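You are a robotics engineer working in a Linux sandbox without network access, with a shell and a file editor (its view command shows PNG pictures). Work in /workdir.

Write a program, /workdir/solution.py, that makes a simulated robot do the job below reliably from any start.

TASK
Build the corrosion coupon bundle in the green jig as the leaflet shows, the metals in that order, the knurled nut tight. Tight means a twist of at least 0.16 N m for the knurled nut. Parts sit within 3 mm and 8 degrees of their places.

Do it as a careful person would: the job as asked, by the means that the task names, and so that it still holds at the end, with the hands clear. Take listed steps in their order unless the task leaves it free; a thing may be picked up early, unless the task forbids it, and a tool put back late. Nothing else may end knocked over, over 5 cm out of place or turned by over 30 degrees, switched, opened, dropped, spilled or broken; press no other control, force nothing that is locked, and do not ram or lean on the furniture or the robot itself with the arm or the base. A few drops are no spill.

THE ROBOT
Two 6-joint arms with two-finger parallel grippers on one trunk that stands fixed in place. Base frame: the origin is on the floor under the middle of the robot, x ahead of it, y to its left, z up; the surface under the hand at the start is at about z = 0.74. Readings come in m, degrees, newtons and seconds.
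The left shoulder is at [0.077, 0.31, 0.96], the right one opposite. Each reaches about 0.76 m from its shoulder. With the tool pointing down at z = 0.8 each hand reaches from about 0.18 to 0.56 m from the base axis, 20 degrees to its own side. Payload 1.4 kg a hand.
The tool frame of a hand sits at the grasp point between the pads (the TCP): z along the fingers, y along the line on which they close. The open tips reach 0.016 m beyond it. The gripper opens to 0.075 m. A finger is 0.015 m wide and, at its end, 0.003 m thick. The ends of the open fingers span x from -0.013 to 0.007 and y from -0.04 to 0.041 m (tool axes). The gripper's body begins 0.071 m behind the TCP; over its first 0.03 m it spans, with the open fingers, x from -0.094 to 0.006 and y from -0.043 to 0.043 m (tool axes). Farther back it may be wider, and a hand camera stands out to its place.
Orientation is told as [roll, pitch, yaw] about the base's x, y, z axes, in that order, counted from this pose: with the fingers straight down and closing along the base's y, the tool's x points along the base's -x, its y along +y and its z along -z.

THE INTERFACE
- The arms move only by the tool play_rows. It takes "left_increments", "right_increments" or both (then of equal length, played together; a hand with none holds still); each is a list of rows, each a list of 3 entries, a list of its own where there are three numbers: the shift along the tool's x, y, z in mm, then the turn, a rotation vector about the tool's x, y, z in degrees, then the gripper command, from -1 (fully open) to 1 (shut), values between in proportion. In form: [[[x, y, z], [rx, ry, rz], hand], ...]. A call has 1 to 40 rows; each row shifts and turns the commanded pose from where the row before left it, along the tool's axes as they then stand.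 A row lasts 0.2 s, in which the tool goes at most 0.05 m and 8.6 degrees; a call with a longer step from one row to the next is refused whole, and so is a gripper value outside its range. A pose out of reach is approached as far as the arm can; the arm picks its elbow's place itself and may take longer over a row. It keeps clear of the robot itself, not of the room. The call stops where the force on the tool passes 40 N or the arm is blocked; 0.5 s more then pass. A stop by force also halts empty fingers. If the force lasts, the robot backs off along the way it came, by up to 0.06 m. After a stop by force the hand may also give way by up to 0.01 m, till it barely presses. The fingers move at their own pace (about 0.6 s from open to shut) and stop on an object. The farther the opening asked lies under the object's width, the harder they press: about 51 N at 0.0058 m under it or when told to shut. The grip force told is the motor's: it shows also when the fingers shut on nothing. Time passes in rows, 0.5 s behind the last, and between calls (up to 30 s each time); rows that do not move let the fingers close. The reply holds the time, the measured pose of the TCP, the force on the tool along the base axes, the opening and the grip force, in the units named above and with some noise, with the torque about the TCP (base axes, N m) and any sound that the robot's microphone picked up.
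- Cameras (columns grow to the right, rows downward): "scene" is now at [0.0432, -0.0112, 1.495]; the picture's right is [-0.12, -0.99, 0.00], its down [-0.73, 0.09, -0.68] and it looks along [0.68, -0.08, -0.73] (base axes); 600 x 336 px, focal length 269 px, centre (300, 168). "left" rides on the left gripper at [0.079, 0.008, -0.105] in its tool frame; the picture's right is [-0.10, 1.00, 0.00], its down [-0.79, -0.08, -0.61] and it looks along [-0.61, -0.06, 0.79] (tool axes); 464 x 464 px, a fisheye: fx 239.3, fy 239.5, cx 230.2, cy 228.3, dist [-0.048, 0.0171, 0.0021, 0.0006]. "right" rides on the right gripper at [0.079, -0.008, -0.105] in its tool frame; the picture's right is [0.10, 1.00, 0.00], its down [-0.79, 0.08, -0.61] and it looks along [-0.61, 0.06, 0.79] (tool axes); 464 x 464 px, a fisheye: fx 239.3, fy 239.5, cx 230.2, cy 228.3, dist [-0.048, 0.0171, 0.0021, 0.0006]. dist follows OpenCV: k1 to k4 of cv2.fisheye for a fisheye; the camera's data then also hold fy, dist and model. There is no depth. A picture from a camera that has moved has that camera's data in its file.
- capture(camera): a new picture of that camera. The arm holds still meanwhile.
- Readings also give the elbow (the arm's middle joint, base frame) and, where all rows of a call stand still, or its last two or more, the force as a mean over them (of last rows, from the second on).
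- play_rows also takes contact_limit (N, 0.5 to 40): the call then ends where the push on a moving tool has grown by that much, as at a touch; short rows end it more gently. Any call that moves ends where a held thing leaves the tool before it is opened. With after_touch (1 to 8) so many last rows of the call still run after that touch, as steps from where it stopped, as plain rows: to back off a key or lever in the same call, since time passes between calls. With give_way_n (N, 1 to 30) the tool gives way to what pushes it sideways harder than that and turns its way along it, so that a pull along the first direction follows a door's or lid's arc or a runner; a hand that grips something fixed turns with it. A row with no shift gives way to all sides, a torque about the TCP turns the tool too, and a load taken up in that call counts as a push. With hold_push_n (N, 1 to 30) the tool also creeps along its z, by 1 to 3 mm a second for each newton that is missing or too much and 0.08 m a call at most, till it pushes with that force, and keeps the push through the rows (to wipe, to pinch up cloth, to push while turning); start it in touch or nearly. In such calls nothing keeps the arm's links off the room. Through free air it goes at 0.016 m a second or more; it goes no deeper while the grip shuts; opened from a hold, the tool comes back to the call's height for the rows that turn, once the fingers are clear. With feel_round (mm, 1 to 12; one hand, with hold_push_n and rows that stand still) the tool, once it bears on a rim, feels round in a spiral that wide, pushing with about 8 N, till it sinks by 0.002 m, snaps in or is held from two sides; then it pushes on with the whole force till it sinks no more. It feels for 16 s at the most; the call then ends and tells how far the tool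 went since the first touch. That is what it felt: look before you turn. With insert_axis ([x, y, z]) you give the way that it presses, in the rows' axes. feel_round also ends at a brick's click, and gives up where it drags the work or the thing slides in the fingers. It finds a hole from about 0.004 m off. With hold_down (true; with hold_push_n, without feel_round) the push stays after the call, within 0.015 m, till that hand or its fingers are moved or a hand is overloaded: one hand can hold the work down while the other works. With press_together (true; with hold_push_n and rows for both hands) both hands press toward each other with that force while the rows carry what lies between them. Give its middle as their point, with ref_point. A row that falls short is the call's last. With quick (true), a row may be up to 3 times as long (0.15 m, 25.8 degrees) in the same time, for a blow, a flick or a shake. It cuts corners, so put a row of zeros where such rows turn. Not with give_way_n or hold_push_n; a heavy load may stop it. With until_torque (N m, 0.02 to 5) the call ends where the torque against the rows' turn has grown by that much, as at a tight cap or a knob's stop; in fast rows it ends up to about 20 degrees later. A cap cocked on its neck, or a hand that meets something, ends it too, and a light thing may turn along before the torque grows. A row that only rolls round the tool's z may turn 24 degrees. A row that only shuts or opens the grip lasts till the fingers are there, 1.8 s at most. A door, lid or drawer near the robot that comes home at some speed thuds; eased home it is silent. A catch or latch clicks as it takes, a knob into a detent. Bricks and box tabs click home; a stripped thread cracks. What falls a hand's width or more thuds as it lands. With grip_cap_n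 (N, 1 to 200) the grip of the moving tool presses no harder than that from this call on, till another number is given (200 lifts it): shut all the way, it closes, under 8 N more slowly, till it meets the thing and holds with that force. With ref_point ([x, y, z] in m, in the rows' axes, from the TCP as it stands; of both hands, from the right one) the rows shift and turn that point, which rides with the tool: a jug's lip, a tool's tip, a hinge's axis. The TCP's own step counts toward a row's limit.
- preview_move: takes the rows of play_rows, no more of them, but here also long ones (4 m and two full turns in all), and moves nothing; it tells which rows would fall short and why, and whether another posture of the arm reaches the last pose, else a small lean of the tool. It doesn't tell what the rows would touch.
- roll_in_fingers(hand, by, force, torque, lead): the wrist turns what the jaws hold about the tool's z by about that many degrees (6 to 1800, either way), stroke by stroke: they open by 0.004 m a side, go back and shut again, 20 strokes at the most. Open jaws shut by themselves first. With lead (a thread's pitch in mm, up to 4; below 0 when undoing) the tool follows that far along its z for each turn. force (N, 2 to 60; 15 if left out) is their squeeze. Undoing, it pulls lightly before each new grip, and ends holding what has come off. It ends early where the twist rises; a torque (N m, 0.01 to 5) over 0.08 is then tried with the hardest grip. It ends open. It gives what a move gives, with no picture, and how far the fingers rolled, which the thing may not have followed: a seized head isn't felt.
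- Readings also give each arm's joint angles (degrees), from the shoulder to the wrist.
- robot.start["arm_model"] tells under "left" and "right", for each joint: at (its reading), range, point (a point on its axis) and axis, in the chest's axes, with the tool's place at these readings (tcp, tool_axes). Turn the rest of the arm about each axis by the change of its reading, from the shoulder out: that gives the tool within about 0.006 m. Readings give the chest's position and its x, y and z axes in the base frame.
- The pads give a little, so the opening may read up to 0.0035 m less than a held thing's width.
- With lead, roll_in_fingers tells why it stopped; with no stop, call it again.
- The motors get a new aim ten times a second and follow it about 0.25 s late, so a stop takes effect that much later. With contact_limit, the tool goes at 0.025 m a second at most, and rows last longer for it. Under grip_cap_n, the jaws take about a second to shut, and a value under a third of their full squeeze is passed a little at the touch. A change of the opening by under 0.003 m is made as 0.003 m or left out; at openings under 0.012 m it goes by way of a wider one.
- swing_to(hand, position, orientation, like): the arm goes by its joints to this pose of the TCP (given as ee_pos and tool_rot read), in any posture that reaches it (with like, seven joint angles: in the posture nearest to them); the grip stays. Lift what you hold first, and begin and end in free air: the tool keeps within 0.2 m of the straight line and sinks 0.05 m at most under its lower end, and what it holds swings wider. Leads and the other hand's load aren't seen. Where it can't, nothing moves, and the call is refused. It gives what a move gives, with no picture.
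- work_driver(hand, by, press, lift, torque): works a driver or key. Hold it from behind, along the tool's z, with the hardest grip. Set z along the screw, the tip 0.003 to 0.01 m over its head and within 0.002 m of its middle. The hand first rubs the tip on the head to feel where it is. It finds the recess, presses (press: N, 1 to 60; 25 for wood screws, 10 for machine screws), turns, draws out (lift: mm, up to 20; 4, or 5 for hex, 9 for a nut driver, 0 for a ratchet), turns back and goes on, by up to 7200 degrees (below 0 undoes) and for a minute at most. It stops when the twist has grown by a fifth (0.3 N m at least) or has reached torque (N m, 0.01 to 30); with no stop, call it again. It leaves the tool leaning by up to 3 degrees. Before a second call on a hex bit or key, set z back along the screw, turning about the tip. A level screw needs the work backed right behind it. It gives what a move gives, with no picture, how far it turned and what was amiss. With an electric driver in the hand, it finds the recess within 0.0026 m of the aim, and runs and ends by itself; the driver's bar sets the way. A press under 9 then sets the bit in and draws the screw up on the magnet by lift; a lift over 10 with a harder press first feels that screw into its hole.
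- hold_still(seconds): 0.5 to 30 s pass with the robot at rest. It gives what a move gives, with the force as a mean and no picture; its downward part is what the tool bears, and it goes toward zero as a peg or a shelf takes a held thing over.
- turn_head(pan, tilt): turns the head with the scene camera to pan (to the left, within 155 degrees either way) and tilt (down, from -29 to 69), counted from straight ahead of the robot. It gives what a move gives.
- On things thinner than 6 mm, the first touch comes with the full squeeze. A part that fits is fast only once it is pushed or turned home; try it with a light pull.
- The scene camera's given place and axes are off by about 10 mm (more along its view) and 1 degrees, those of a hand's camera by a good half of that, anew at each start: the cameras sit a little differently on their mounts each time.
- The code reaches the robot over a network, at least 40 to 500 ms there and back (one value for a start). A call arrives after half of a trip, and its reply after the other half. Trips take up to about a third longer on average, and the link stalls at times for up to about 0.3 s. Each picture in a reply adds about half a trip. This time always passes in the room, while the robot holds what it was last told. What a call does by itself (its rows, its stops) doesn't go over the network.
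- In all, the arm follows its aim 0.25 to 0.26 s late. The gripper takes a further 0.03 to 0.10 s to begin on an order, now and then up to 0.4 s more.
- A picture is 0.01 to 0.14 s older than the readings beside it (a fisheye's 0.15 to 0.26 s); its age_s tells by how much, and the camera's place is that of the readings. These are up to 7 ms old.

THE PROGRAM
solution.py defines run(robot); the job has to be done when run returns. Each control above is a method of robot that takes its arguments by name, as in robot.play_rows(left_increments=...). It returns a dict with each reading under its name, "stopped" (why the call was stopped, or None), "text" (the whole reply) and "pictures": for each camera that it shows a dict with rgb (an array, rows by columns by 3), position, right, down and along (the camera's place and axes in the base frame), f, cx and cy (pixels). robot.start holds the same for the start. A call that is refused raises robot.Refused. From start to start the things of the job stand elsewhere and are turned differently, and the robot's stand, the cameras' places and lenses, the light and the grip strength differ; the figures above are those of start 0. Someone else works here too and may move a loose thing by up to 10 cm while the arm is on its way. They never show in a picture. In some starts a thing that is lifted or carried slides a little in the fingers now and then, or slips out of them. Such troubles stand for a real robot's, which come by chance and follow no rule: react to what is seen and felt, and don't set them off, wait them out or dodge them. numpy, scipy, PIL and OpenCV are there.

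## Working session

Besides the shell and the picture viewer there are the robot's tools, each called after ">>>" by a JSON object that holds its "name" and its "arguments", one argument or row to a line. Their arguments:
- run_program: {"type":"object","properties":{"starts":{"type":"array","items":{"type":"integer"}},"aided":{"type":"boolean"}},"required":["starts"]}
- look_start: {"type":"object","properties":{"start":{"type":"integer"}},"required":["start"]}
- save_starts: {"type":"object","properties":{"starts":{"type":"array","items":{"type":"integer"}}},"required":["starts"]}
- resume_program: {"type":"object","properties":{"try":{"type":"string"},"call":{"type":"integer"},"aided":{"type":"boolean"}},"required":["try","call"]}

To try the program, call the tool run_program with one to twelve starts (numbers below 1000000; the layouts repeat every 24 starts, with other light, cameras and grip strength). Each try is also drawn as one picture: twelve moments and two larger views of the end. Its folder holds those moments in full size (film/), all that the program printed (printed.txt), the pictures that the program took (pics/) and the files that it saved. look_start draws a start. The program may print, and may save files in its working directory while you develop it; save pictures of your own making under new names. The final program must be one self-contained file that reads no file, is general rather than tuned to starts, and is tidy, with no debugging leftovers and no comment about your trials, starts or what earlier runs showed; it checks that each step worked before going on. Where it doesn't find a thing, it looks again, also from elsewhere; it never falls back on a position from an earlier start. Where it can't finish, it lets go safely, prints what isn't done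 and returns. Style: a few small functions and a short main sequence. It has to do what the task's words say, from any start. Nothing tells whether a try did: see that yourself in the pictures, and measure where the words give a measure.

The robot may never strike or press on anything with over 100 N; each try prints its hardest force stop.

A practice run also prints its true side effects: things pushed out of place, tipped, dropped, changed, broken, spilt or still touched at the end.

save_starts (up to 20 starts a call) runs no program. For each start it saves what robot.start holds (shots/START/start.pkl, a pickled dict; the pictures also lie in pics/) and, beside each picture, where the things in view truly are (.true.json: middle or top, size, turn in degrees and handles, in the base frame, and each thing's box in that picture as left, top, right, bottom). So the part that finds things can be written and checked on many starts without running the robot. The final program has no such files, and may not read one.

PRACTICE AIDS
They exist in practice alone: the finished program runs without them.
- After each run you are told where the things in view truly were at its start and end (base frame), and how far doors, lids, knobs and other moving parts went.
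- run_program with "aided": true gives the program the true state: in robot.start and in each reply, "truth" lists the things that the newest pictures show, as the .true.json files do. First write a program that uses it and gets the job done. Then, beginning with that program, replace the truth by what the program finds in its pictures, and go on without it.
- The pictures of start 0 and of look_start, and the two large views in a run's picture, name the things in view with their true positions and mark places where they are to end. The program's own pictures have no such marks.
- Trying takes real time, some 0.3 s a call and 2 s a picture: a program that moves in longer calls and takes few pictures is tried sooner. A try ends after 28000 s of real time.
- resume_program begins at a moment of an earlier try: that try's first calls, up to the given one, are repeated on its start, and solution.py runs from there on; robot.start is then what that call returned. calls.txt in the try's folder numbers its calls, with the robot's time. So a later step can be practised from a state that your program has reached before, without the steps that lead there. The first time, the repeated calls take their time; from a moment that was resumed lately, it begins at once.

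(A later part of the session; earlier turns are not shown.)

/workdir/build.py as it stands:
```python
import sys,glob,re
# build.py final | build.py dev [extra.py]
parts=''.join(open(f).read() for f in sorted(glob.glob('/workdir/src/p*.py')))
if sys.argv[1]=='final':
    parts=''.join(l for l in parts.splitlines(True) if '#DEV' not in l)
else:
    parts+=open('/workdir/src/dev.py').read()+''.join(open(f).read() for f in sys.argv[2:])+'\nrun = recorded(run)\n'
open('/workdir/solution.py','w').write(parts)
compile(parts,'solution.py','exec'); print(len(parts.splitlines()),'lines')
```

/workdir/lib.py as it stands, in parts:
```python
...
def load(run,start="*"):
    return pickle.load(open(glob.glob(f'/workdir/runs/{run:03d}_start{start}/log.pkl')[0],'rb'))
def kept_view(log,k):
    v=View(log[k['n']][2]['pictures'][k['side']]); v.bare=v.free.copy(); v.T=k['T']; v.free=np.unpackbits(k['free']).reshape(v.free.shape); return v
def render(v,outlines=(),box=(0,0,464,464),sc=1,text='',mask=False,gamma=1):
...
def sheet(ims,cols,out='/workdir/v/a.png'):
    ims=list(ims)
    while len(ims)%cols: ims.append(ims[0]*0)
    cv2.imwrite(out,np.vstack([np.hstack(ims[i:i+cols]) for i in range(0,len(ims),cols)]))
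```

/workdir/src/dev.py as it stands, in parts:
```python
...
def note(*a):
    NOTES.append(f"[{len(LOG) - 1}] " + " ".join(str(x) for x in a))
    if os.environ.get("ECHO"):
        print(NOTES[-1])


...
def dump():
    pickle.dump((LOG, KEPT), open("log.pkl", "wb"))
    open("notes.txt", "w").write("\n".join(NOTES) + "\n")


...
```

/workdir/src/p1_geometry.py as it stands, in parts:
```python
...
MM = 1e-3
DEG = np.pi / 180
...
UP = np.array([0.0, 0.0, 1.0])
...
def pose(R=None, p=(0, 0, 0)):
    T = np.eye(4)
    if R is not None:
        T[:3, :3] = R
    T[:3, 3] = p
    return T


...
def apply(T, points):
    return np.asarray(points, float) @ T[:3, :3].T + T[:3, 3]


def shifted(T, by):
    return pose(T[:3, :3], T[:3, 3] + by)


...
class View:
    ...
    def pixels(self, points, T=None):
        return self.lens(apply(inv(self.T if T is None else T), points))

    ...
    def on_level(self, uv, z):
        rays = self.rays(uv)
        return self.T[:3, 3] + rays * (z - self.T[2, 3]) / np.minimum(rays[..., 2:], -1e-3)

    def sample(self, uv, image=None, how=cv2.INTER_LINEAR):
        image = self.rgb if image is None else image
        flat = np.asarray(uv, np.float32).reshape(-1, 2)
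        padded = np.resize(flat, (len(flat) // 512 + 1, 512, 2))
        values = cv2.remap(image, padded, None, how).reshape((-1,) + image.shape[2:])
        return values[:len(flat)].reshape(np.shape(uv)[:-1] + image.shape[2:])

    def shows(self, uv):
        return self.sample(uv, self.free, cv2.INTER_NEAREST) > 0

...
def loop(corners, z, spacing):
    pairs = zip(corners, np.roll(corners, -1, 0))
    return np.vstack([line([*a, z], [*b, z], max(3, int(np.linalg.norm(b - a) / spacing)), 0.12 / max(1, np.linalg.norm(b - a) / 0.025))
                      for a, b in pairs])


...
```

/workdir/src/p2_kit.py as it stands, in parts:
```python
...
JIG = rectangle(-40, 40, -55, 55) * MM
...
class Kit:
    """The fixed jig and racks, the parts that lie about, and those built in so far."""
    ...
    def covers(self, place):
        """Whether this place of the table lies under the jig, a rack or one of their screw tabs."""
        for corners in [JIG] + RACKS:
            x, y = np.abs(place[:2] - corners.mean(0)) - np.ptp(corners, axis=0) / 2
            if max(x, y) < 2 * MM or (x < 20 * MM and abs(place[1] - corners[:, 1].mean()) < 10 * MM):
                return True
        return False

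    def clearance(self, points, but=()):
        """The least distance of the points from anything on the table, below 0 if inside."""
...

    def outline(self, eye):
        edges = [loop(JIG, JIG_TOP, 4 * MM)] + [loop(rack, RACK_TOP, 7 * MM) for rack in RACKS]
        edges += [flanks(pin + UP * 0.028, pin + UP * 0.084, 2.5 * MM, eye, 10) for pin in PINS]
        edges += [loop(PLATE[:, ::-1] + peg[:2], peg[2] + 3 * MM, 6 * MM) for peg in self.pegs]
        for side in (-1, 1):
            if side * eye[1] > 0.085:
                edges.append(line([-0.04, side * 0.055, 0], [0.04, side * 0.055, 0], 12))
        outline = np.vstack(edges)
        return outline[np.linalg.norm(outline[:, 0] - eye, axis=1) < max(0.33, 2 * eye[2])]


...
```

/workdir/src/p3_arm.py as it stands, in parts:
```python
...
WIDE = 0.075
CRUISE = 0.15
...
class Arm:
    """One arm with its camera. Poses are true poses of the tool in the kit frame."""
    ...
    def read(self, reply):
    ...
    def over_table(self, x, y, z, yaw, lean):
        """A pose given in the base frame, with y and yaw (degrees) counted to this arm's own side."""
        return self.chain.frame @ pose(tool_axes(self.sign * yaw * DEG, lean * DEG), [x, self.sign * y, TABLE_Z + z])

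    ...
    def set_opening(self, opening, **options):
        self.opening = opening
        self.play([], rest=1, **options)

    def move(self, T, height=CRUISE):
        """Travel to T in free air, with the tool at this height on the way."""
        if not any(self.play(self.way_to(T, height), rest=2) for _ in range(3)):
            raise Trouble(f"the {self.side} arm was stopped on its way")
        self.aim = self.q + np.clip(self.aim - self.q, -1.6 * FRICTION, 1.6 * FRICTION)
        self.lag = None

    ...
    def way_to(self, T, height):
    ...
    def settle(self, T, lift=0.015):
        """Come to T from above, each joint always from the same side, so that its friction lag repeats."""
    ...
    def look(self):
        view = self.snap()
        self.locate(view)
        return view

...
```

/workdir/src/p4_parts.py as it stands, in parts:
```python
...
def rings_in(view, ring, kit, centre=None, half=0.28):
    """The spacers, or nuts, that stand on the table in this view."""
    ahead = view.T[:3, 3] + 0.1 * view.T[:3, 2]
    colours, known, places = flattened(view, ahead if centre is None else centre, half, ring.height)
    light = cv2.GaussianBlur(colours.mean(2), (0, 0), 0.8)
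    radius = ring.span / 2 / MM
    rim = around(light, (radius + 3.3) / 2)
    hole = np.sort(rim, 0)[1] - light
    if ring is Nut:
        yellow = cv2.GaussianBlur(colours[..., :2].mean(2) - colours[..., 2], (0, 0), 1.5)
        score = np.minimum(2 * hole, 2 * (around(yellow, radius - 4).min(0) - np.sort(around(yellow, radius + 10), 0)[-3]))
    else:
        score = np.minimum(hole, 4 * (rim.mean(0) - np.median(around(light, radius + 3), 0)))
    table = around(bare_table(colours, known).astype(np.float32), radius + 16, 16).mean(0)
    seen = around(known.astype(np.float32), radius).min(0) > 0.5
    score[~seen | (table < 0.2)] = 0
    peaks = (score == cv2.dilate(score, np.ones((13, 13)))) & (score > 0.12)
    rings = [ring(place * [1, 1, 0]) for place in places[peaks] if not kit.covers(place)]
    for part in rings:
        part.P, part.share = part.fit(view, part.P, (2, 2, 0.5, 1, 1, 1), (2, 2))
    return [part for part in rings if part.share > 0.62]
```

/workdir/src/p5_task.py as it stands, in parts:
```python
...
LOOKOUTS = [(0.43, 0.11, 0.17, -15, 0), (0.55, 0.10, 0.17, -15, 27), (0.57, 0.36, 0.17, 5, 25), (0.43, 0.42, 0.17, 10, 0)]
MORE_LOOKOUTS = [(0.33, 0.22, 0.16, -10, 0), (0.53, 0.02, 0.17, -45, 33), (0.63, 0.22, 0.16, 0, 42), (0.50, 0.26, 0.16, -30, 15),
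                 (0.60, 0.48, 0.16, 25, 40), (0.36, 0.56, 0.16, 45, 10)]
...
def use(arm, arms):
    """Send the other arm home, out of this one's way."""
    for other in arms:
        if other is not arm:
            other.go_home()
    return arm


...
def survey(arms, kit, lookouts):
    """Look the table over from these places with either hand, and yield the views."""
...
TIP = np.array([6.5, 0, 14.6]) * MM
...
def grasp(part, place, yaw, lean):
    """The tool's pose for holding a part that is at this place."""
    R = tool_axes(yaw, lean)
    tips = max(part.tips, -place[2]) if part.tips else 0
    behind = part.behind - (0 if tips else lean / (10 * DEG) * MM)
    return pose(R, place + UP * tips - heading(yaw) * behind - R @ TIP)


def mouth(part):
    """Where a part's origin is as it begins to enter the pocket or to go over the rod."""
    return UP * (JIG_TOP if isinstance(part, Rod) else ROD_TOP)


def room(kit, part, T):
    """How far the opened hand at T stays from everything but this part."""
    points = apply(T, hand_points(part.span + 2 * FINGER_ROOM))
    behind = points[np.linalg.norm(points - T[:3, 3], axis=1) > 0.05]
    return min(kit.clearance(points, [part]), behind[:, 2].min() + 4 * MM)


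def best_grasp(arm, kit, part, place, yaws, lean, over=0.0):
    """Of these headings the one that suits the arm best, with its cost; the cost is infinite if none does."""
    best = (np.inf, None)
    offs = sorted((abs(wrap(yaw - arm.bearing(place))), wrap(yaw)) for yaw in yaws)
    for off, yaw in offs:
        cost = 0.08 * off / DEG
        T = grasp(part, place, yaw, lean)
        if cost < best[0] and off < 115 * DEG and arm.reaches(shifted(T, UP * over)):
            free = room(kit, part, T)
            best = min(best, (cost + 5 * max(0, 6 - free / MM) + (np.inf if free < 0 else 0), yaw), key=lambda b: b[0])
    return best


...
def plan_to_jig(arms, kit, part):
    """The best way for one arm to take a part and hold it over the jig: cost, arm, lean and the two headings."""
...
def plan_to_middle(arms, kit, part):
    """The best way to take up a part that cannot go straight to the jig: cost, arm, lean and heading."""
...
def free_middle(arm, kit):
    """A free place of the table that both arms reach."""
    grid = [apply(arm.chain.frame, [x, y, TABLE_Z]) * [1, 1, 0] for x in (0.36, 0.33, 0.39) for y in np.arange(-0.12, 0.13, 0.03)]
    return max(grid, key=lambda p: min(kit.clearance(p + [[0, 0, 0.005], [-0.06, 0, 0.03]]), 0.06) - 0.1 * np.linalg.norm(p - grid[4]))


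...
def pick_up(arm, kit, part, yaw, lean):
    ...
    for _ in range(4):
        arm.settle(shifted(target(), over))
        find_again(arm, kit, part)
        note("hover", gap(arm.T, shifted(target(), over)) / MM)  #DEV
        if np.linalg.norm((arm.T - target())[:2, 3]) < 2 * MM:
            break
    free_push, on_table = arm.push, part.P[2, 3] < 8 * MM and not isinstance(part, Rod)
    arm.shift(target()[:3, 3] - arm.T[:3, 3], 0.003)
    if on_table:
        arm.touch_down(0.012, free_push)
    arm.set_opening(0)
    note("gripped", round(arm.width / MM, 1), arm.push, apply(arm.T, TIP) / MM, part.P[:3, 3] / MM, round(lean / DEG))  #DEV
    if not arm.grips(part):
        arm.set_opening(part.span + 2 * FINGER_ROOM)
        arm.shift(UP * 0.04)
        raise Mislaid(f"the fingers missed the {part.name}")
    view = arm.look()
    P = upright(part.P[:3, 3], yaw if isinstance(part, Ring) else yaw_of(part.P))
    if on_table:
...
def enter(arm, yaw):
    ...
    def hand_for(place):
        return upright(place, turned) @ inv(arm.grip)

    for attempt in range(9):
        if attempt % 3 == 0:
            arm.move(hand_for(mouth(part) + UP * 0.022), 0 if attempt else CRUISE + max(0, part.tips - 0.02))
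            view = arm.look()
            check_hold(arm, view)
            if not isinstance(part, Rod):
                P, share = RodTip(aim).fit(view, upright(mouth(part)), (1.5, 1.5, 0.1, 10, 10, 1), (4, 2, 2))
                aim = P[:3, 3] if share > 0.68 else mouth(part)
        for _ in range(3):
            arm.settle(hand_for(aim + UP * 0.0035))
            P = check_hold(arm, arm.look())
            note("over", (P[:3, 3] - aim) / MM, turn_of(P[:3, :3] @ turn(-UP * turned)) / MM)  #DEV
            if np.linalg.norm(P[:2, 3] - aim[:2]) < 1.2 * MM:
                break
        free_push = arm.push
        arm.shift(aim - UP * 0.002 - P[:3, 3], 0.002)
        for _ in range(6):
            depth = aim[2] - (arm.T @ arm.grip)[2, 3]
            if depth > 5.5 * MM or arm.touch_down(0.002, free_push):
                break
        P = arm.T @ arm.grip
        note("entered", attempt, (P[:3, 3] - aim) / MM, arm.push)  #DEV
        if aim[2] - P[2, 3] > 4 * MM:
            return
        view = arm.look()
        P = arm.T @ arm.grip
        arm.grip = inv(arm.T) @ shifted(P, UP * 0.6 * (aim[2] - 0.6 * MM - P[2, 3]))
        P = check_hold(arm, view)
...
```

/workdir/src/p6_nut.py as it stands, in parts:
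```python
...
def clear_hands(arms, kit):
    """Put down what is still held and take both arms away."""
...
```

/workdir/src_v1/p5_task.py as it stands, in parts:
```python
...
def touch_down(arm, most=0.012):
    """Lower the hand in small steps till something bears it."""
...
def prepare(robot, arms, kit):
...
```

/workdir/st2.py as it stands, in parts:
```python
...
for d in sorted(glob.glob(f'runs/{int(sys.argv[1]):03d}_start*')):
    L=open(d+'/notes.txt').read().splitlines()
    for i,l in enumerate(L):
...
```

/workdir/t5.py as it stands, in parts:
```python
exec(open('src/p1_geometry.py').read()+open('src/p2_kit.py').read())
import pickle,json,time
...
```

View /workdir/v/a.png

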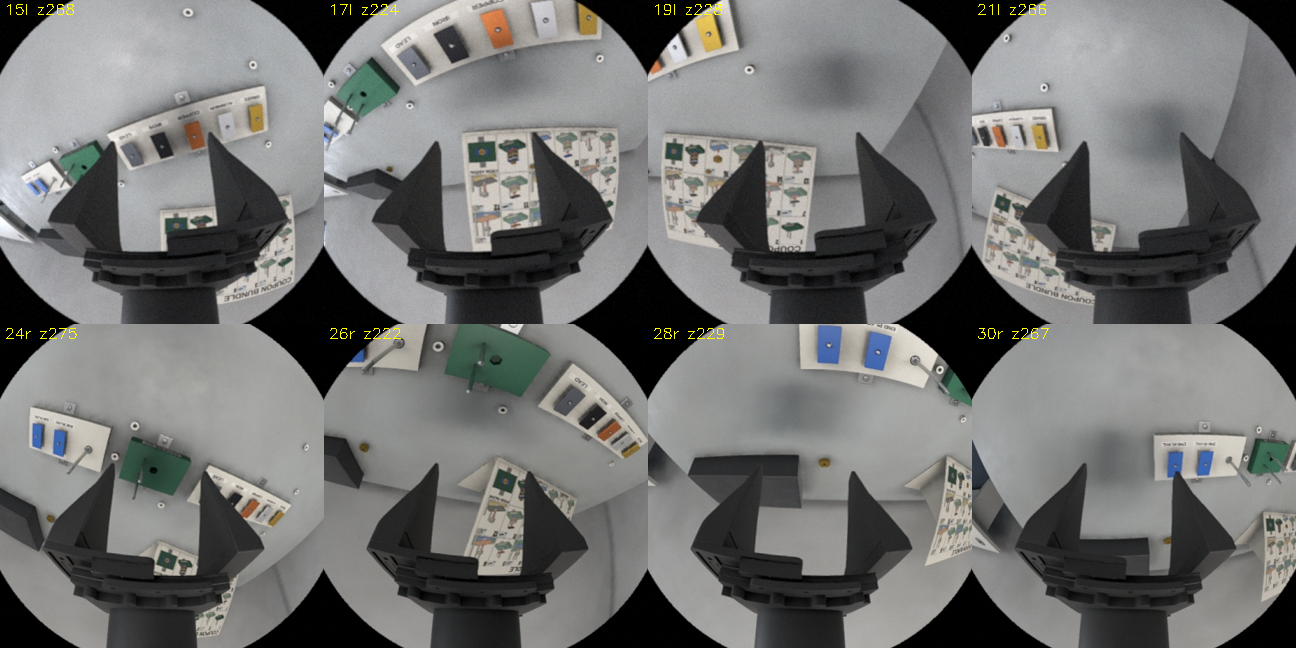

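```bash
cd /workdir && cp -r src src_v2 && python - <<'EOF'
import re
def sub(f,a,b,n=1):
    s=open(f).read(); assert s.count(a)>=1,(f,a); open(f,'w').write(s.replace(a,b) if n==0 else s.replace(a,b,n))
sub('src/p2_kit.py','''    def outline(self, eye):
        edges = [loop(JIG''','''    def in_sight(self, part, eye):
        """Whether nothing on the table stands between the eye and the top of a part."""
        return self.clearance(np.linspace(apply(part.P, UP * part.height), eye, 60)[1:], [part]) > 1.5 * MM

    def outline(self, eye):
        edges = [loop(JIG''')
sub('src/p4_parts.py','''    score[~seen | (table < 0.2)] = 0
''','''    by_the_kit = (np.abs(places[..., 0]) < 0.07) & (np.abs(places[..., 1] - 0.05) < 0.35)
    score[~seen | ((table < 0.2) & ~by_the_kit)] = 0
''')
sub('src/p4_parts.py','''    rings = [ring(place * [1, 1, 0]) for place in places[peaks] if not kit.covers(place)]
''','''    rings = [ring(place * [1, 1, 0]) for place in places[peaks] if not kit.covers(place)]
    rings = [part for part in rings if kit.in_sight(part, view.T[:3, 3])]
''')
sub('src/p2_kit.py','''[1:], [part]) > 1.5 * MM''','''[1:], alike) > 1.5 * MM''')
sub('src/p2_kit.py','''top of a part."""
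''','''top of a part."""
        alike = [other for other in self.loose if np.linalg.norm((other.P - part.P)[:3, 3]) < 10 * MM]
''')
sub('src/p5_task.py','''            free = room(kit, part, T)
''','''            free = room(kit, part, T)
            cost += 0 if over or kit.in_sight(part, apply(shifted(T, UP * 0.012), arm.mount[:3, 3])) else 100
''')
sub('src/p5_task.py','''    if on_table:
        P[2, 3] = apply(arm.T, TIP)[2]
''','''    P[2, 3] = apply(arm.T, TIP)[2] - 0.9 * MM if on_table else P[2, 3] + 0.4 * MM
''')
sub('src/p5_task.py','''        for _ in range(3):
            arm.settle(hand_for(aim + UP * 0.0035))
''','''        for rise in (0.0045 if attempt % 3 else 0.007, 0.0045, 0.0055):
            arm.settle(hand_for(aim + UP * rise))
''')
sub('src/p5_task.py','''            if np.linalg.norm(P[:2, 3] - aim[:2]) < 1.2 * MM:
                break
''','''            if np.linalg.norm(P[:2, 3] - aim[:2]) < 1.2 * MM and P[2, 3] < aim[2] + 6.5 * MM:
                break
''')
sub('src/p5_task.py','''            depth = aim[2] - (arm.T @ arm.grip)[2, 3]
            if depth > 5.5 * MM or arm.touch_down(0.002, free_push):
''','''            off = (arm.T @ arm.grip)[:3, 3] - aim
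            if off[2] < -5.5 * MM or np.hypot(*off[:2]) > 3.2 * MM or arm.touch_down(0.002, free_push):
''')
EOF
cat > drops.py <<'EOF'


def run(robot):
    kit = Kit()
    arms = [Arm(robot, side, kit) for side in ("left", "right")]
    steps = prepare(robot, arms, kit)
    rnd = np.random.default_rng(int(abs(robot.start["left_ee_pos"][0]) * 1e4))
    for v in survey(arms, kit, MORE_LOOKOUTS[:2]): pass
    note("REF")
    parts = list(kit.loose)
    rnd.shuffle(parts)
    parts = [p for p in parts if isinstance(p, Rod)] + [p for p in parts if not isinstance(p, Rod)][:11]
    for part in parts:
        try:
            plan = plan_to_jig(arms, kit, part)
            if plan[0] == np.inf: plan = plan_to_middle(arms, kit, part)
            if plan[0] > 45: continue
            cost, arm, lean, yaw, *end = plan
            pick_up(use(arm, arms), kit, part, yaw, lean)
            T = grasp(part, mouth(part) + UP * 0.022, end[0], lean) if end else grasp(part, free_middle(arm, kit) + UP * 0.03, 0.0, lean)
            rows = [r[1] for r in arm.rows(arm.way_to(T, CRUISE + max(0, part.tips - 0.02)), 0.035)]
            k = int(rnd.integers(3, max(4, len(rows) - 2)))
            rows = [r if i < k else [r[0], r[1], -1.0] for i, r in enumerate(rows)][:k + 2]
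            arm.read(robot.play_rows(**{arm.side + "_increments": rows}))
            arm.held, arm.opening = None, WIDE
            joints = [r[0] for r in arm.rows(arm.way_to(T, CRUISE), 0.035)]
            arm.aim = arm.q.copy()
            arm.read(robot.swing_to(hand=arm.side, position=arm.reply[arm.side + "_ee_pos"], orientation=arm.reply[arm.side + "_tool_rot"]))
            arm.aim = arm.q.copy()
            note("DROPPED", part.name, arm.T[:3, 3] / MM, part.P[:3, 3] / MM)
            for a in (arm, *[o for o in arms if o is not arm]):
                for lookout in LOOKOUTS + MORE_LOOKOUTS[:2]:
                    T = a.over_table(*lookout)
                    if np.linalg.norm((T - arm.T if a is arm and lookout is None else T - pose(None, part.P[:3, 3] * 0.5))[:2, 3]) < 0.3:
                        use(a, arms).move(T)
                        a.look()
                        note("VIEW", a.side, lookout)
        except (Trouble, robot.Refused) as t:
            note("TROUBLE", t)
            for a in arms:
                a.held = None
                a.set_opening(WIDE)
            kit.loose = [p for p in kit.loose if p is not part]
    clear_hands(arms, kit)
EOF
python build.py dev drops.py; grep -n "swing_to" -r *.py src | head -5
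```

```text
1464 lines
drops.py:28:            arm.read(robot.swing_to(hand=arm.side, position=arm.reply[arm.side + "_ee_pos"], orientation=arm.reply[arm.side + "_tool_rot"]))
solution.py:1446:            arm.read(robot.swing_to(hand=arm.side, position=arm.reply[arm.side + "_ee_pos"], orientation=arm.reply[arm.side + "_tool_rot"]))
```

```bash
cd /workdir && python - <<'EOF'
s=open('drops.py').read()
a=s.index("            rows = [r[1] for r in arm.rows"); b=s.index("            note(\"DROPPED\"")
s=s[:a]+'''            full = arm.rows(arm.way_to(T, CRUISE + max(0, part.tips - 0.02)), 0.035)
            k = int(rnd.integers(3, max(4, len(full) - 2)))
            full = full[:k + 2]
            rows = [r if i < k else [r[0], r[1], -1.0] for i, (_, r) in enumerate(full)]
            arm.read(robot.play_rows(**{arm.side + "_increments": rows}))
            arm.held, arm.opening = None, WIDE
            arm.aim = arm.q.copy() if arm.reply["stopped"] else full[-1][0]
            where = arm.T
'''+s[b:]
s=s.replace("np.linalg.norm((T - arm.T if a is arm and lookout is None else T - pose(None, part.P[:3, 3] * 0.5))[:2, 3]) < 0.3","np.linalg.norm((T - where)[:2, 3]) < 0.24")
open('drops.py','w').write(s)
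EOF
python build.py dev drops.py
```

```text
1463 lines
```

>>> {"name": "run_program", "arguments": {
  "starts": [25,27,29,32,34,36,39,44],
  "aided": true
}}

```text
start 25: the program ran to its end; ended at 636 s after 313 calls; force stops 0; side effects: none; picture: runs/019_start25/film.png
truly, at the start (base frame, m): tie rod middle [0.511, -0.125, 0.79], turned -90.0 degrees; end plate middle [0.511, -0.185, 0.766], turned 0.0 degrees; copper coupon middle [0.511, 0.235, 0.766], turned 0.0 degrees; spacer middle [0.521, -0.468, 0.744], turned 165.0 degrees; lead coupon middle [0.511, 0.119, 0.766], turned 0.0 degrees; spacer middle [0.427, -0.085, 0.744], turned 135.0 degrees; brass coupon middle [0.511, 0.351, 0.766], turned 0.0 degrees; iron coupon middle [0.511, 0.177, 0.766], turned 0.0 degrees; spacer middle [0.41, 0.012, 0.744], turned 55.0 degrees; aluminium coupon middle [0.511, 0.293, 0.766], turned 0.0 degrees; end plate middle [0.511, -0.243, 0.766], turned 0.0 degrees; knurled nut middle [0.398, -0.284, 0.746], turned -117.0 degrees
truly, at the end (base frame, m): 
calls 314 real s 426 cpu 41

start 27: the program ran to its end; ended at 575 s after 296 calls; force stops 0; side effects: none; picture: runs/019_start27/film.png
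truly, at the start (base frame, m): tie rod middle [0.511, -0.075, 0.79], turned -90.0 degrees; end plate middle [0.511, -0.135, 0.766], turned 0.0 degrees; copper coupon middle [0.511, 0.285, 0.766], turned 0.0 degrees; spacer middle [0.463, 0.112, 0.744], turned -14.0 degrees; lead coupon middle [0.511, 0.169, 0.766], turned 0.0 degrees; spacer middle [0.365, -0.243, 0.744], turned -146.0 degrees; brass coupon middle [0.511, 0.401, 0.766], turned 0.0 degrees; spacer middle [0.415, 0.022, 0.744], turned 67.0 degrees; iron coupon middle [0.511, 0.227, 0.766], turned 0.0 degrees; spacer middle [0.363, 0.063, 0.744], turned 147.0 degrees; aluminium coupon middle [0.511, 0.343, 0.766], turned 0.0 degrees; spacer middle [0.39, 0.235, 0.744], turned 154.0 degrees; end plate middle [0.511, -0.193, 0.766], turned 0.0 degrees; knurled nut middle [0.3, -0.19, 0.746], turned -98.0 degrees
truly, at the end (base frame, m): tie rod middle [0.565, 0.13, 0.745], turned 103.0 degrees; end plate middle [0.512, -0.056, 0.757], turned -43.0 degrees; spacer middle [0.66, -0.169, 0.744], turned -109.0 degrees; copper coupon middle [0.5, 0.261, 0.756], turned -56.0 degrees; spacer middle [0.505, 0.074, 0.764], turned -6.0 degrees; lead coupon middle [0.509, 0.154, 0.761], turned -9.0 degrees; spacer middle [0.484, -0.13, 0.758], turned -164.0 degrees; brass coupon middle [0.511, 0.401, 0.766], turned 0.0 degrees; spacer middle [0.413, -0.001, 0.744], turned 88.0 degrees; iron coupon middle [0.527, 0.082, 0.762], turned -101.0 degrees; spacer middle [0.363, 0.063, 0.744], turned 147.0 degrees; aluminium coupon middle [0.6, 0.283, 0.743], turned 11.0 degrees; spacer middle [0.415, 0.223, 0.744], turned 159.0 degrees; end plate middle [0.506, -0.078, 0.756], turned -24.0 degrees; knurled nut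 middle [0.261, -0.233, 0.746], turned -29.0 degrees
calls 297 real s 400 cpu 36

start 29: the program ran to its end; ended at 741 s after 315 calls; force stops 0; side effects: none; picture: runs/019_start29/film.png
truly, at the start (base frame, m): tie rod middle [0.511, -0.225, 0.79], turned -90.0 degrees; end plate middle [0.511, -0.285, 0.766], turned 0.0 degrees; copper coupon middle [0.511, 0.135, 0.766], turned 0.0 degrees; spacer middle [0.496, -0.428, 0.744], turned 36.0 degrees; lead coupon middle [0.511, 0.019, 0.766], turned 0.0 degrees; brass coupon middle [0.511, 0.251, 0.766], turned 0.0 degrees; spacer middle [0.393, -0.082, 0.744], turned -38.0 degrees; iron coupon middle [0.511, 0.077, 0.766], turned 0.0 degrees; spacer middle [0.37, 0.069, 0.744], turned 153.0 degrees; aluminium coupon middle [0.511, 0.193, 0.766], turned 0.0 degrees; end plate middle [0.511, -0.343, 0.766], turned 0.0 degrees; knurled nut middle [0.525, -0.491, 0.746], turned 94.0 degrees
truly, at the end (base frame, m): 
calls 316 real s 478 cpu 37

start 32: the program ran to its end; ended at 569 s after 306 calls; force stops 0; side effects: cb spacer1 on the floor; cb nut on the floor; picture: runs/019_start32/film.png
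truly, at the start (base frame, m): tie rod middle [0.511, -0.275, 0.79], turned -90.0 degrees; end plate middle [0.511, -0.335, 0.766], turned 0.0 degrees; spacer middle [0.438, -0.217, 0.744], turned 75.0 degrees; copper coupon middle [0.511, 0.085, 0.766], turned 0.0 degrees; spacer middle [0.398, -0.221, 0.744], turned 120.0 degrees; lead coupon middle [0.511, -0.031, 0.766], turned 0.0 degrees; brass coupon middle [0.511, 0.201, 0.766], turned 0.0 degrees; iron coupon middle [0.511, 0.027, 0.766], turned 0.0 degrees; aluminium coupon middle [0.511, 0.143, 0.766], turned 0.0 degrees; end plate middle [0.511, -0.393, 0.766], turned 0.0 degrees; knurled nut middle [0.47, -0.595, 0.746], turned -3.0 degrees
truly, at the end (base frame, m): 
calls 307 real s 406 cpu 34

start 34: the program ran to its end; ended at 600 s after 288 calls; force stops 0; side effects: none; picture: runs/019_start34/film.png
truly, at the start (base frame, m): tie rod middle [0.511, -0.125, 0.79], turned -90.0 degrees; end plate middle [0.511, -0.185, 0.766], turned 0.0 degrees; copper coupon middle [0.511, 0.235, 0.766], turned 0.0 degrees; lead coupon middle [0.511, 0.119, 0.766], turned 0.0 degrees; brass coupon middle [0.511, 0.351, 0.766], turned 0.0 degrees; iron coupon middle [0.511, 0.177, 0.766], turned 0.0 degrees; spacer middle [0.456, 0.437, 0.744], turned -172.0 degrees; aluminium coupon middle [0.511, 0.293, 0.766], turned 0.0 degrees; spacer middle [0.414, 0.1, 0.744], turned -60.0 degrees; end plate middle [0.511, -0.243, 0.766], turned 0.0 degrees; knurled nut middle [0.665, -0.093, 0.746], turned 21.0 degrees
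truly, at the end (base frame, m): 
calls 289 real s 410 cpu 41

start 36: the program ran to its end; ended at 549 s after 280 calls; force stops 0; side effects: none; picture: runs/019_start36/film.png
truly, at the start (base frame, m): tie rod middle [0.511, -0.225, 0.79], turned -90.0 degrees; end plate middle [0.511, -0.285, 0.766], turned 0.0 degrees; copper coupon middle [0.511, 0.135, 0.766], turned 0.0 degrees; lead coupon middle [0.511, 0.019, 0.766], turned 0.0 degrees; brass coupon middle [0.511, 0.251, 0.766], turned 0.0 degrees; spacer middle [0.398, 0.142, 0.744], turned 108.0 degrees; iron coupon middle [0.511, 0.077, 0.766], turned 0.0 degrees; aluminium coupon middle [0.511, 0.193, 0.766], turned 0.0 degrees; spacer middle [0.381, 0.223, 0.744], turned 17.0 degrees; end plate middle [0.511, -0.343, 0.766], turned 0.0 degrees; knurled nut middle [0.406, -0.088, 0.746], turned 104.0 degrees
truly, at the end (base frame, m): 
calls 281 real s 376 cpu 31

start 39: the program ran to its end; ended at 590 s after 289 calls; force stops 0; side effects: none; picture: runs/019_start39/film.png
truly, at the start (base frame, m): tie rod middle [0.511, -0.225, 0.79], turned -90.0 degrees; end plate middle [0.511, -0.285, 0.766], turned 0.0 degrees; spacer middle [0.38, -0.37, 0.744], turned -9.0 degrees; copper coupon middle [0.511, 0.135, 0.766], turned 0.0 degrees; lead coupon middle [0.511, 0.019, 0.766], turned 0.0 degrees; spacer middle [0.451, -0.472, 0.744], turned 148.0 degrees; brass coupon middle [0.511, 0.251, 0.766], turned 0.0 degrees; iron coupon middle [0.511, 0.077, 0.766], turned 0.0 degrees; spacer middle [0.464, 0.319, 0.744], turned 158.0 degrees; aluminium coupon middle [0.511, 0.193, 0.766], turned 0.0 degrees; end plate middle [0.511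, -0.343, 0.766], turned 0.0 degrees; knurled nut middle [0.422, -0.156, 0.746], turned 98.0 degrees
truly, at the end (base frame, m): tie rod middle [0.591, -0.12, 0.745], turned -156.0 degrees; end plate middle [0.511, -0.285, 0.766], turned 0.0 degrees; spacer middle [0.411, -0.367, 0.744], turned 13.0 degrees; copper coupon middle [0.387, 0.038, 0.744], turned 62.0 degrees; spacer middle [0.631, -0.083, 0.744], turned 32.0 degrees; lead coupon middle [0.511, 0.019, 0.766], turned 0.0 degrees; spacer middle [0.531, -0.136, 0.764], turned -145.0 degrees; brass coupon middle [0.405, 0.2, 0.742], turned 79.0 degrees; spacer middle [0.576, -0.152, 0.744], turned -143.0 degrees; iron coupon middle [0.355, 0.009, 0.742], turned 55.0 degrees; spacer middle [0.558, -0.034, 0.744], turned 13.0 degrees; aluminium coupon middle [0.512, 0.215, 0.756], turned -20.0 degrees; spacer middle [0.631, -0.117, 0.744], turned -98.0 degrees; end plate middle [0.526, -0.182, 0.751], turned 70.0 degrees; knurled nut middle [0.422, -0.156, 0.746], turned 98.0 degrees
calls 290 real s 388 cpu 27

start 44: the program ran to its end; ended at 612 s after 316 calls; force stops 0; side effects: none; picture: runs/019_start44/film.png
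truly, at the start (base frame, m): tie rod middle [0.511, -0.175, 0.79], turned -90.0 degrees; end plate middle [0.511, -0.235, 0.766], turned 0.0 degrees; spacer middle [0.66, -0.429, 0.744], turned -126.0 degrees; copper coupon middle [0.511, 0.185, 0.766], turned 0.0 degrees; spacer middle [0.611, -0.044, 0.744], turned 87.0 degrees; lead coupon middle [0.511, 0.069, 0.766], turned 0.0 degrees; spacer middle [0.412, -0.087, 0.744], turned 164.0 degrees; brass coupon middle [0.511, 0.301, 0.766], turned 0.0 degrees; iron coupon middle [0.511, 0.127, 0.766], turned 0.0 degrees; aluminium coupon middle [0.511, 0.243, 0.766], turned 0.0 degrees; spacer middle [0.579, -0.014, 0.744], turned -162.0 degrees; end plate middle [0.511, -0.293, 0.766], turned 0.0 degrees; knurled nut middle [0.403, -0.453, 0.746], turned -51.0 degrees
truly, at the end (base frame, m): 
calls 317 real s 425 cpu 37
```

```bash
cd /workdir && cat > dropset.py <<'EOF'
from lib import *
import re
def vec(s): return np.array([float(x) for x in s.split()])
cases=[]
for d in sorted(glob.glob('runs/019_start*')):
    s=int(d.split('start')[1]); log,kept=load(19,s)
    L=open(d+'/notes.txt').read().splitlines()
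    rod=[t for t in log[15][2]['truth']+log[0][2]['truth'] if t['name']=='tie rod'][0]
    jig=np.array([0.505,round((rod['centre'][1]+0.125)/0.05)*0.05,0.74])
    K={k['n']:k for k in kept}
    def things(a,b):
        out={}
        for n in range(a,b+1):
            if log[n][0]=='capture':
                for t in log[n][2].get('truth') or []: out[(t['name'],tuple(t['centre']))]=t
        return out
    drops=[]
    for l in L:
        if not l.startswith('['): continue
        n=int(l[1:l.index(']')])
        if 'REF' in l: ref=n
        if 'TROUBLE' in l or 'LOST' in l or 'GONE' in l: print(s,l[:150])
        if 'DROPPED' in l:
            m=re.search(r'DROPPED (.*?) \[(.*?)\] \[(.*?)\]',l); drops.append(dict(s=s,n=n,name=m[1],where=vec(m[2]),origin=vec(m[3]),views=[]))
        if 'VIEW' in l: drops[-1]['views'].append(n)
    refs=[k['n'] for k in kept if 13<k['n']<=ref]
    for c in drops:
        if not c['views']: continue
        before=things(0,c['n']); after=things(c['n'],c['views'][-1])
        new=[t for k,t in after.items() if t['name']==c['name'] and all(b[0]!=k[0] or np.linalg.norm(np.subtract(b[1],k[1]))>0.0025 for b in things(0,c['n']-8))]
        c['refs']=refs; c['jig']=jig
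        c['true']=new[-1] if new else None
        t=c['true']
        print(s,c['n'],c['name'][:8],'from',c['where'],len(c['views']),'->',None if t is None else ((np.array(t['centre'])-jig)*1000,t['yaw'],t['tilt'],'dist %.0f'%np.linalg.norm((np.array(t['centre'])-jig)[:2]*1000-c['where'][:2])))
        cases.append(c)
pickle.dump(cases,open('dropset.pkl','wb'))
EOF
python dropset.py | sed 's/array//; s/  */ /g' | sort -k3,3 | cut -c1-120
```

```text
25 [262] GONE lead coupon [ 6. 119. 24.] 0.43859649122807015
32 [204] GONE spacer [ 84.5 -47.1 -0.3] 0.3333333333333333
34 [237] GONE spacer [118.4 -2.2 0.1] 0.4
34 [241] GONE iron coupon [ 6. 177. 24.] 0.2982456140350877
36 [141] GONE spacer [108.8 -33.1 -0. ] 0.06666666666666667
36 [196] GONE spacer [139.7 220.9 0. ] 0.41509433962264153
39 [210] GONE aluminium coupon [ 6. 293. 24.] 0.2719298245614035
44 [212] GONE spacer [182.9 -51.5 0.4] 0.4074074074074074
25 [262] TROUBLE the lead coupon has gone
32 [204] TROUBLE the spacer has gone
34 [237] TROUBLE the spacer has gone
34 [241] TROUBLE the iron coupon has gone
36 [141] TROUBLE the spacer has gone
36 [196] TROUBLE the spacer has gone
39 [210] TROUBLE the aluminium coupon has gone
44 [212] TROUBLE the spacer has gone
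25 152 aluminiu from [ -3.5 0.4 151.6] 6 -> (([23., 81., 13.]), -127.0, 157, 'dist 85')
27 145 aluminiu from [ 28.2 170.2 154.7] 6 -> (([ 95., 233., 3.]), 11.0, 3, 'dist 92')
29 153 aluminiu from [-87.7 178.2 148.6] 7 -> None
34 270 aluminiu from [ 8.5 118.4 150.3] 7 -> None
36 100 aluminiu from [-102.9 169.6 150.2] 7 -> (([-84., 214., 3.]), 18.0, 176, 'dist 48')
44 99 aluminiu from [ -1.5 49.9 150. ] 6 -> (([18., 75., 19.]), 141.0, 8, 'dist 32')
25 202 brass co from [ 33.1 235.1 151.9] 6 -> None
29 101 brass co from [-108.5 157.5 148.5] 7 -> (([-89., 207., 2.]), 42.0, 0, 'dist 53')
32 288 brass co from [-114.8 183.1 147.5] 7 -> None
34 219 brass co from [ 36.7 146. 152.3] 6 -> None
39 146 brass co from [-52.6 254.4 147.1] 5 -> None
44 147 brass co from [ 2.7 31. 151.3] 6 -> None
25 223 copper c from [ 2.5 140.5 151. ] 6 -> None
27 73 copper c from [ 10.8 153.9 154.3] 7 -> (([ -4., 206., 24.]), -58.0, 16, 'dist 54')
29 201 copper c from [-153.5 91.4 71.4] 8 -> None
32 241 copper c from [-20.2 224.4 143.4] 7 -> None
34 119 copper c from [ 8.1 137.4 152.2] 7 -> None
36 176 copper c from [-115.3 136.5 147.4] 7 -> None
39 221 copper c from [-133.7 116.4 145.2] 8 -> (([-118., 138., 4.]), 62.0, 4, 'dist 27')
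44 195 copper c from [ 7.9 198.7 152.2] 6 -> None
25 274 end plat from [ -1.5 -18.6 151.3] 6 -> None
27 230 end plat from [ -0.2 -73. 151.9] 6 -> (([ 7., -106., 17.]), -43.0, 8, 'dist 34')
27 97 end plat from [ -2.8 -75.1 145.7] 6 -> (([ 1., -128., 16.]), -25.0, 0, 'dist 53')
29 258 end plat from [ 5.4 -19.5 153.5] 7 -> None
32 167 end plat from [ 19.6 -179.7 151.8] 5 -> None
32 188 end plat from [ 10. -104.8 150.4] 6 -> None
34 168 end plat from [ -0.5 -72.5 151.3] 7 -> None
36 152 end plat from [ 7.6 -41. 150.9] 6 -> None
36 210 end plat from [ -0.7 0.6 150.4] 7 -> None
39 195 end plat from [ 13.5 -57.6 153.4] 6 -> None
44 249 end plat from [ 13.6 -157.3 150.1] 7 -> None
25 175 iron cou from [ -3.6 74.5 151.4] 7 -> (([-16., 66., 15.]), 90.0, 32, 'dist 15')
27 166 iron cou from [ 4.1 66.9 155.1] 7 -> (([22., 32., 22.]), -101.0, 180, 'dist 39')
29 128 iron cou from [-118.4 115.9 150.3] 7 -> None
32 128 iron cou from [ 5.2 153.2 155.1] 6 -> None
39 100 iron cou from [-141.6 102.9 125.7] 8 -> None
44 170 iron cou from [ 0.1 142.2 151.6] 7 -> None
27 214 knurled from [-208.4 -234.7 145.1] 2 -> (([-244., -283., 6.]), -29.0, 0, 'dist 60')
29 308 knurled from [ 44.6 -257.7 162. ] 2 -> None
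32 154 knurled from [ -42.5 -441.8 161. ] 1 -> None
34 97 knurled from [-25.8 -1.4 147.8] 6 -> None
36 262 knurled from [ -0.9 -1.9 143.8] 7 -> None
44 79 knurled from [ 2.5 -255.3 159.3] 5 -> (([ 49., -310., 6.]), -38.0, 0, 'dist 72')
29 230 lead cou from [-132.8 96.6 149.8] 8 -> None
32 103 lead cou from [ -2.1 47.9 154.2] 7 -> (([-7., 65., 16.]), 45.0, 32, 'dist 18')
34 144 lead cou from [ -5.4 27.6 152.2] 6 -> None
25 102 spacer from [ 2.4 2.5 154.5] 6 -> (([ 36., -52., 24.]), -156.0, 0, 'dist 64')
25 127 spacer from [-84. -33.2 160. ] 7 -> (([-131., -47., 4.]), 103.0, 180, 'dist 49')
25 247 spacer from [ 1.1 0.7 145.4] 6 -> None
25 297 spacer from [ -0.7 -2. 151.8] 6 -> None
25 75 spacer from [ 29.6 -14.9 150. ] 6 -> (([ 67., -35., 4.]), -118.0, 0, 'dist 42')
27 120 spacer from [ -6.3 1.2 150.7] 7 -> (([ 4., 29., 24.]), -4.0, 0, 'dist 30')
27 192 spacer from [-87.5 166.5 157. ] 6 -> (([-90., 173., 4.]), 159.0, 0, 'dist 7')
27 253 spacer from [ 1.1 -0. 146. ] 7 -> (([-92., -51., 4.]), 88.0, 0, 'dist 106')
27 278 spacer from [ -9.9 -136.9 178.6] 7 -> (([ -21., -180., 18.]), -164.0, 0, 'dist 45')
29 179 spacer from [-39.6 72.1 152.4] 6 -> None
29 286 spacer from [ 21.8 -223.2 151.8] 5 -> None
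29 79 spacer from [ 29. 25.6 146.4] 6 -> (([55., 54., 4.]), 177.0, 180, 'dist 39')
32 217 spacer from [-12.9 -17. 157.1] 6 -> None
32 266 spacer from [ 96.4 87. 154.4] 6 -> None
32 78 spacer from [ 5.2 -34.3 146.1] 6 -> (([ 26., -64., 6.]), 94.0, 90, 'dist 36')
34 195 spacer from [ 16.2 -17.3 150.4] 6 -> None
34 255 spacer from [ -1. 372.2 154.5] 3 -> None
34 73 spacer from [-30.6 42.2 161.4] 7 -> None
36 127 spacer from [ 52.4 -39. 155.4] 5 -> None
36 237 spacer from [-18.9 59.1 151.3] 7 -> None
36 73 spacer from [-40.4 228.8 180.9] 7 -> (([-64., 269., 4.]), 14.0, 180, 'dist 47')
39 128 spacer from [ -60.8 -220.7 159.1] 4 -> None
39 170 spacer from [ 0.9 3.5 148. ] 7 -> None
39 249 spacer from [120.8 17.6 155.1] 5 -> None
39 271 spacer from [ 29.8 -26.8 152.6] 7 -> None
39 75 spacer from [ 49. 169.4 166.3] 6 -> (([53., 66., 4.]), 13.0, 180, 'dist 103')
44 125 spacer from [ 19. -18.6 148.3] 6 -> None
44 224 spacer from [ -6.1 -1.9 146.3] 7 -> None
44 275 spacer from [ 70.6 -0. 161.9] 6 -> None
44 298 spacer from [-55.7 -18.4 156.2] 7 -> None
25 49 tie rod from [ 0.5 -32.8 211.5] 6 -> (([ 91., -102., 12.]), -95.0, 101, 'dist 114')
27 49 tie rod from [ -7.4 -3.3 190. ] 7 -> (([60., 80., 5.]), 103.0, 93, 'dist 107')
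29 51 tie rod from [-14.8 -3.2 207.9] 7 -> (([ 76., -150., 5.]), -69.0, 93, 'dist 173')
32 49 tie rod from [ 7.5 -62. 201.7] 7 -> (([ -67., -151., 13.]), 56.0, 103, 'dist 116')
34 49 tie rod from [ 8.7 -95.1 205.1] 7 -> (([ 134., -125., 5.]), -100.0, 93, 'dist 129')
36 49 tie rod from [ 1.3 -33.5 205.9] 6 -> (([ 13., -100., 61.]), -88.0, 0, 'dist 68')
39 51 tie rod from [ 0.9 -29.3 208.2] 7 -> (([ 85., -20., 5.]), 119.0, 93, 'dist 85')
44 51 tie rod from [ -6.2 -5.2 220.1] 7 -> (([ 91., -83., 5.]), -148.0, 93, 'dist 125')
```

```bash
cd /workdir && python - <<'EOF'
from lib import *
log,kept=load(19,29)
print([(n,len(l[2]['truth']) if l[2].get('truth') is not None else None) for n,l in enumerate(log) if l[0]=='capture'][25:90])
EOF
```

```text
[(64, 15), (66, 14), (69, 14), (71, 14), (73, 14), (77, 14), (81, 14), (83, 15), (85, 14), (88, 14), (90, 15), (92, 14), (94, 11), (96, 11), (99, 11), (103, 15), (105, 15), (107, 14), (109, 14), (112, 14), (114, 15), (116, 14), (119, 13), (121, 11), (123, 12), (126, 12), (130, 0), (132, 0), (134, 0), (136, 0), (139, 0), (141, 0), (143, 0), (146, 0), (148, 0), (151, 0), (155, 0), (157, 0), (159, 0), (161, 0), (164, 0), (166, 0), (168, 0), (170, 0), (172, 0), (177, 0), (181, 0), (183, 0), (185, 0), (188, 0), (190, 0), (192, 0), (194, 0), (196, 0), (199, 0), (203, 0), (205, 0), (207, 0), (209, 0), (212, 0), (214, 0), (216, 0), (218, 0), (221, 0), (223, 0)]
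```

```bash
cd /workdir && cat > dc.py <<'EOF'
from lib import *
import copy
cases=pickle.load(open('dropset.pkl','rb'))
_L={}
def data(s):
    if s not in _L:
        _L.clear(); log,kept=load(19,s); _L[s]=(log,{k['n']:k for k in kept})
    return _L[s]
def pairs(c,fresh=True):
    log,K=data(c['s'])
    olds=list(c['refs'])+([n for d in cases if d['s']==c['s'] and d['n']<c['n'] for n in d['views']] if fresh else [])
    out=[]
    for n in c['views']:
        same=[m for m in olds if K[m]['side']==K[n]['side'] and np.abs(K[m]['q']-K[n]['q']).max()<4*DEG]
        if same: out.append((kept_view(log,K[n]),kept_view(log,K[same[-1]])))
    return out
def changes(view,old):
    uv=old.pixels(view.on_level(np.indices(view.free.shape)[::-1].transpose(1,2,0),0.01))
    now,then=(cv2.GaussianBlur(np.log(rgb+20),(0,0),0.8) for rgb in (view.rgb,old.sample(uv)))
    known=cv2.erode(view.free*old.shows(uv),np.ones((5,5)))>0
    then+=np.median((now-then)[known],0)
    k=np.ones((3,3))
    excess=np.maximum(now-cv2.dilate(then,k),cv2.erode(then,k)-now).max(2)
    return excess*known
EOF
cat > dv.py <<'EOF'
from dc import *
import sys
c=cases[int(sys.argv[1])]; print(c['s'],c['n'],c['name'],c['where'])
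ims=[];ims2=[]
for v,o in pairs(c)[:5]:
    e=changes(v,o)
    ims.append(render(v,[],(0,0,464,330),0.6)); ims2.append(cv2.resize(cv2.applyColorMap(np.clip(e*1200,0,255).astype(np.uint8),cv2.COLORMAP_JET)[:330],ims[-1].shape[1::-1]))
c=cases[int(sys.argv[2])]; print(c['s'],c['n'],c['name'],c['where'])
ims3=[];ims4=[]
for v,o in pairs(c)[:5]:
    e=changes(v,o)
    ims3.append(render(v,[],(0,0,464,330),0.6)); ims4.append(cv2.resize(cv2.applyColorMap(np.clip(e*1200,0,255).astype(np.uint8),cv2.COLORMAP_JET)[:330],ims[-1].shape[1::-1]))
sheet(ims+ims2+ims3+ims4,5)
EOF
python dv.py 0 4
```

```text
25 49 tie rod [  0.5 -32.8 211.5]
25 152 aluminium coupon [ -3.5   0.4 151.6]
```

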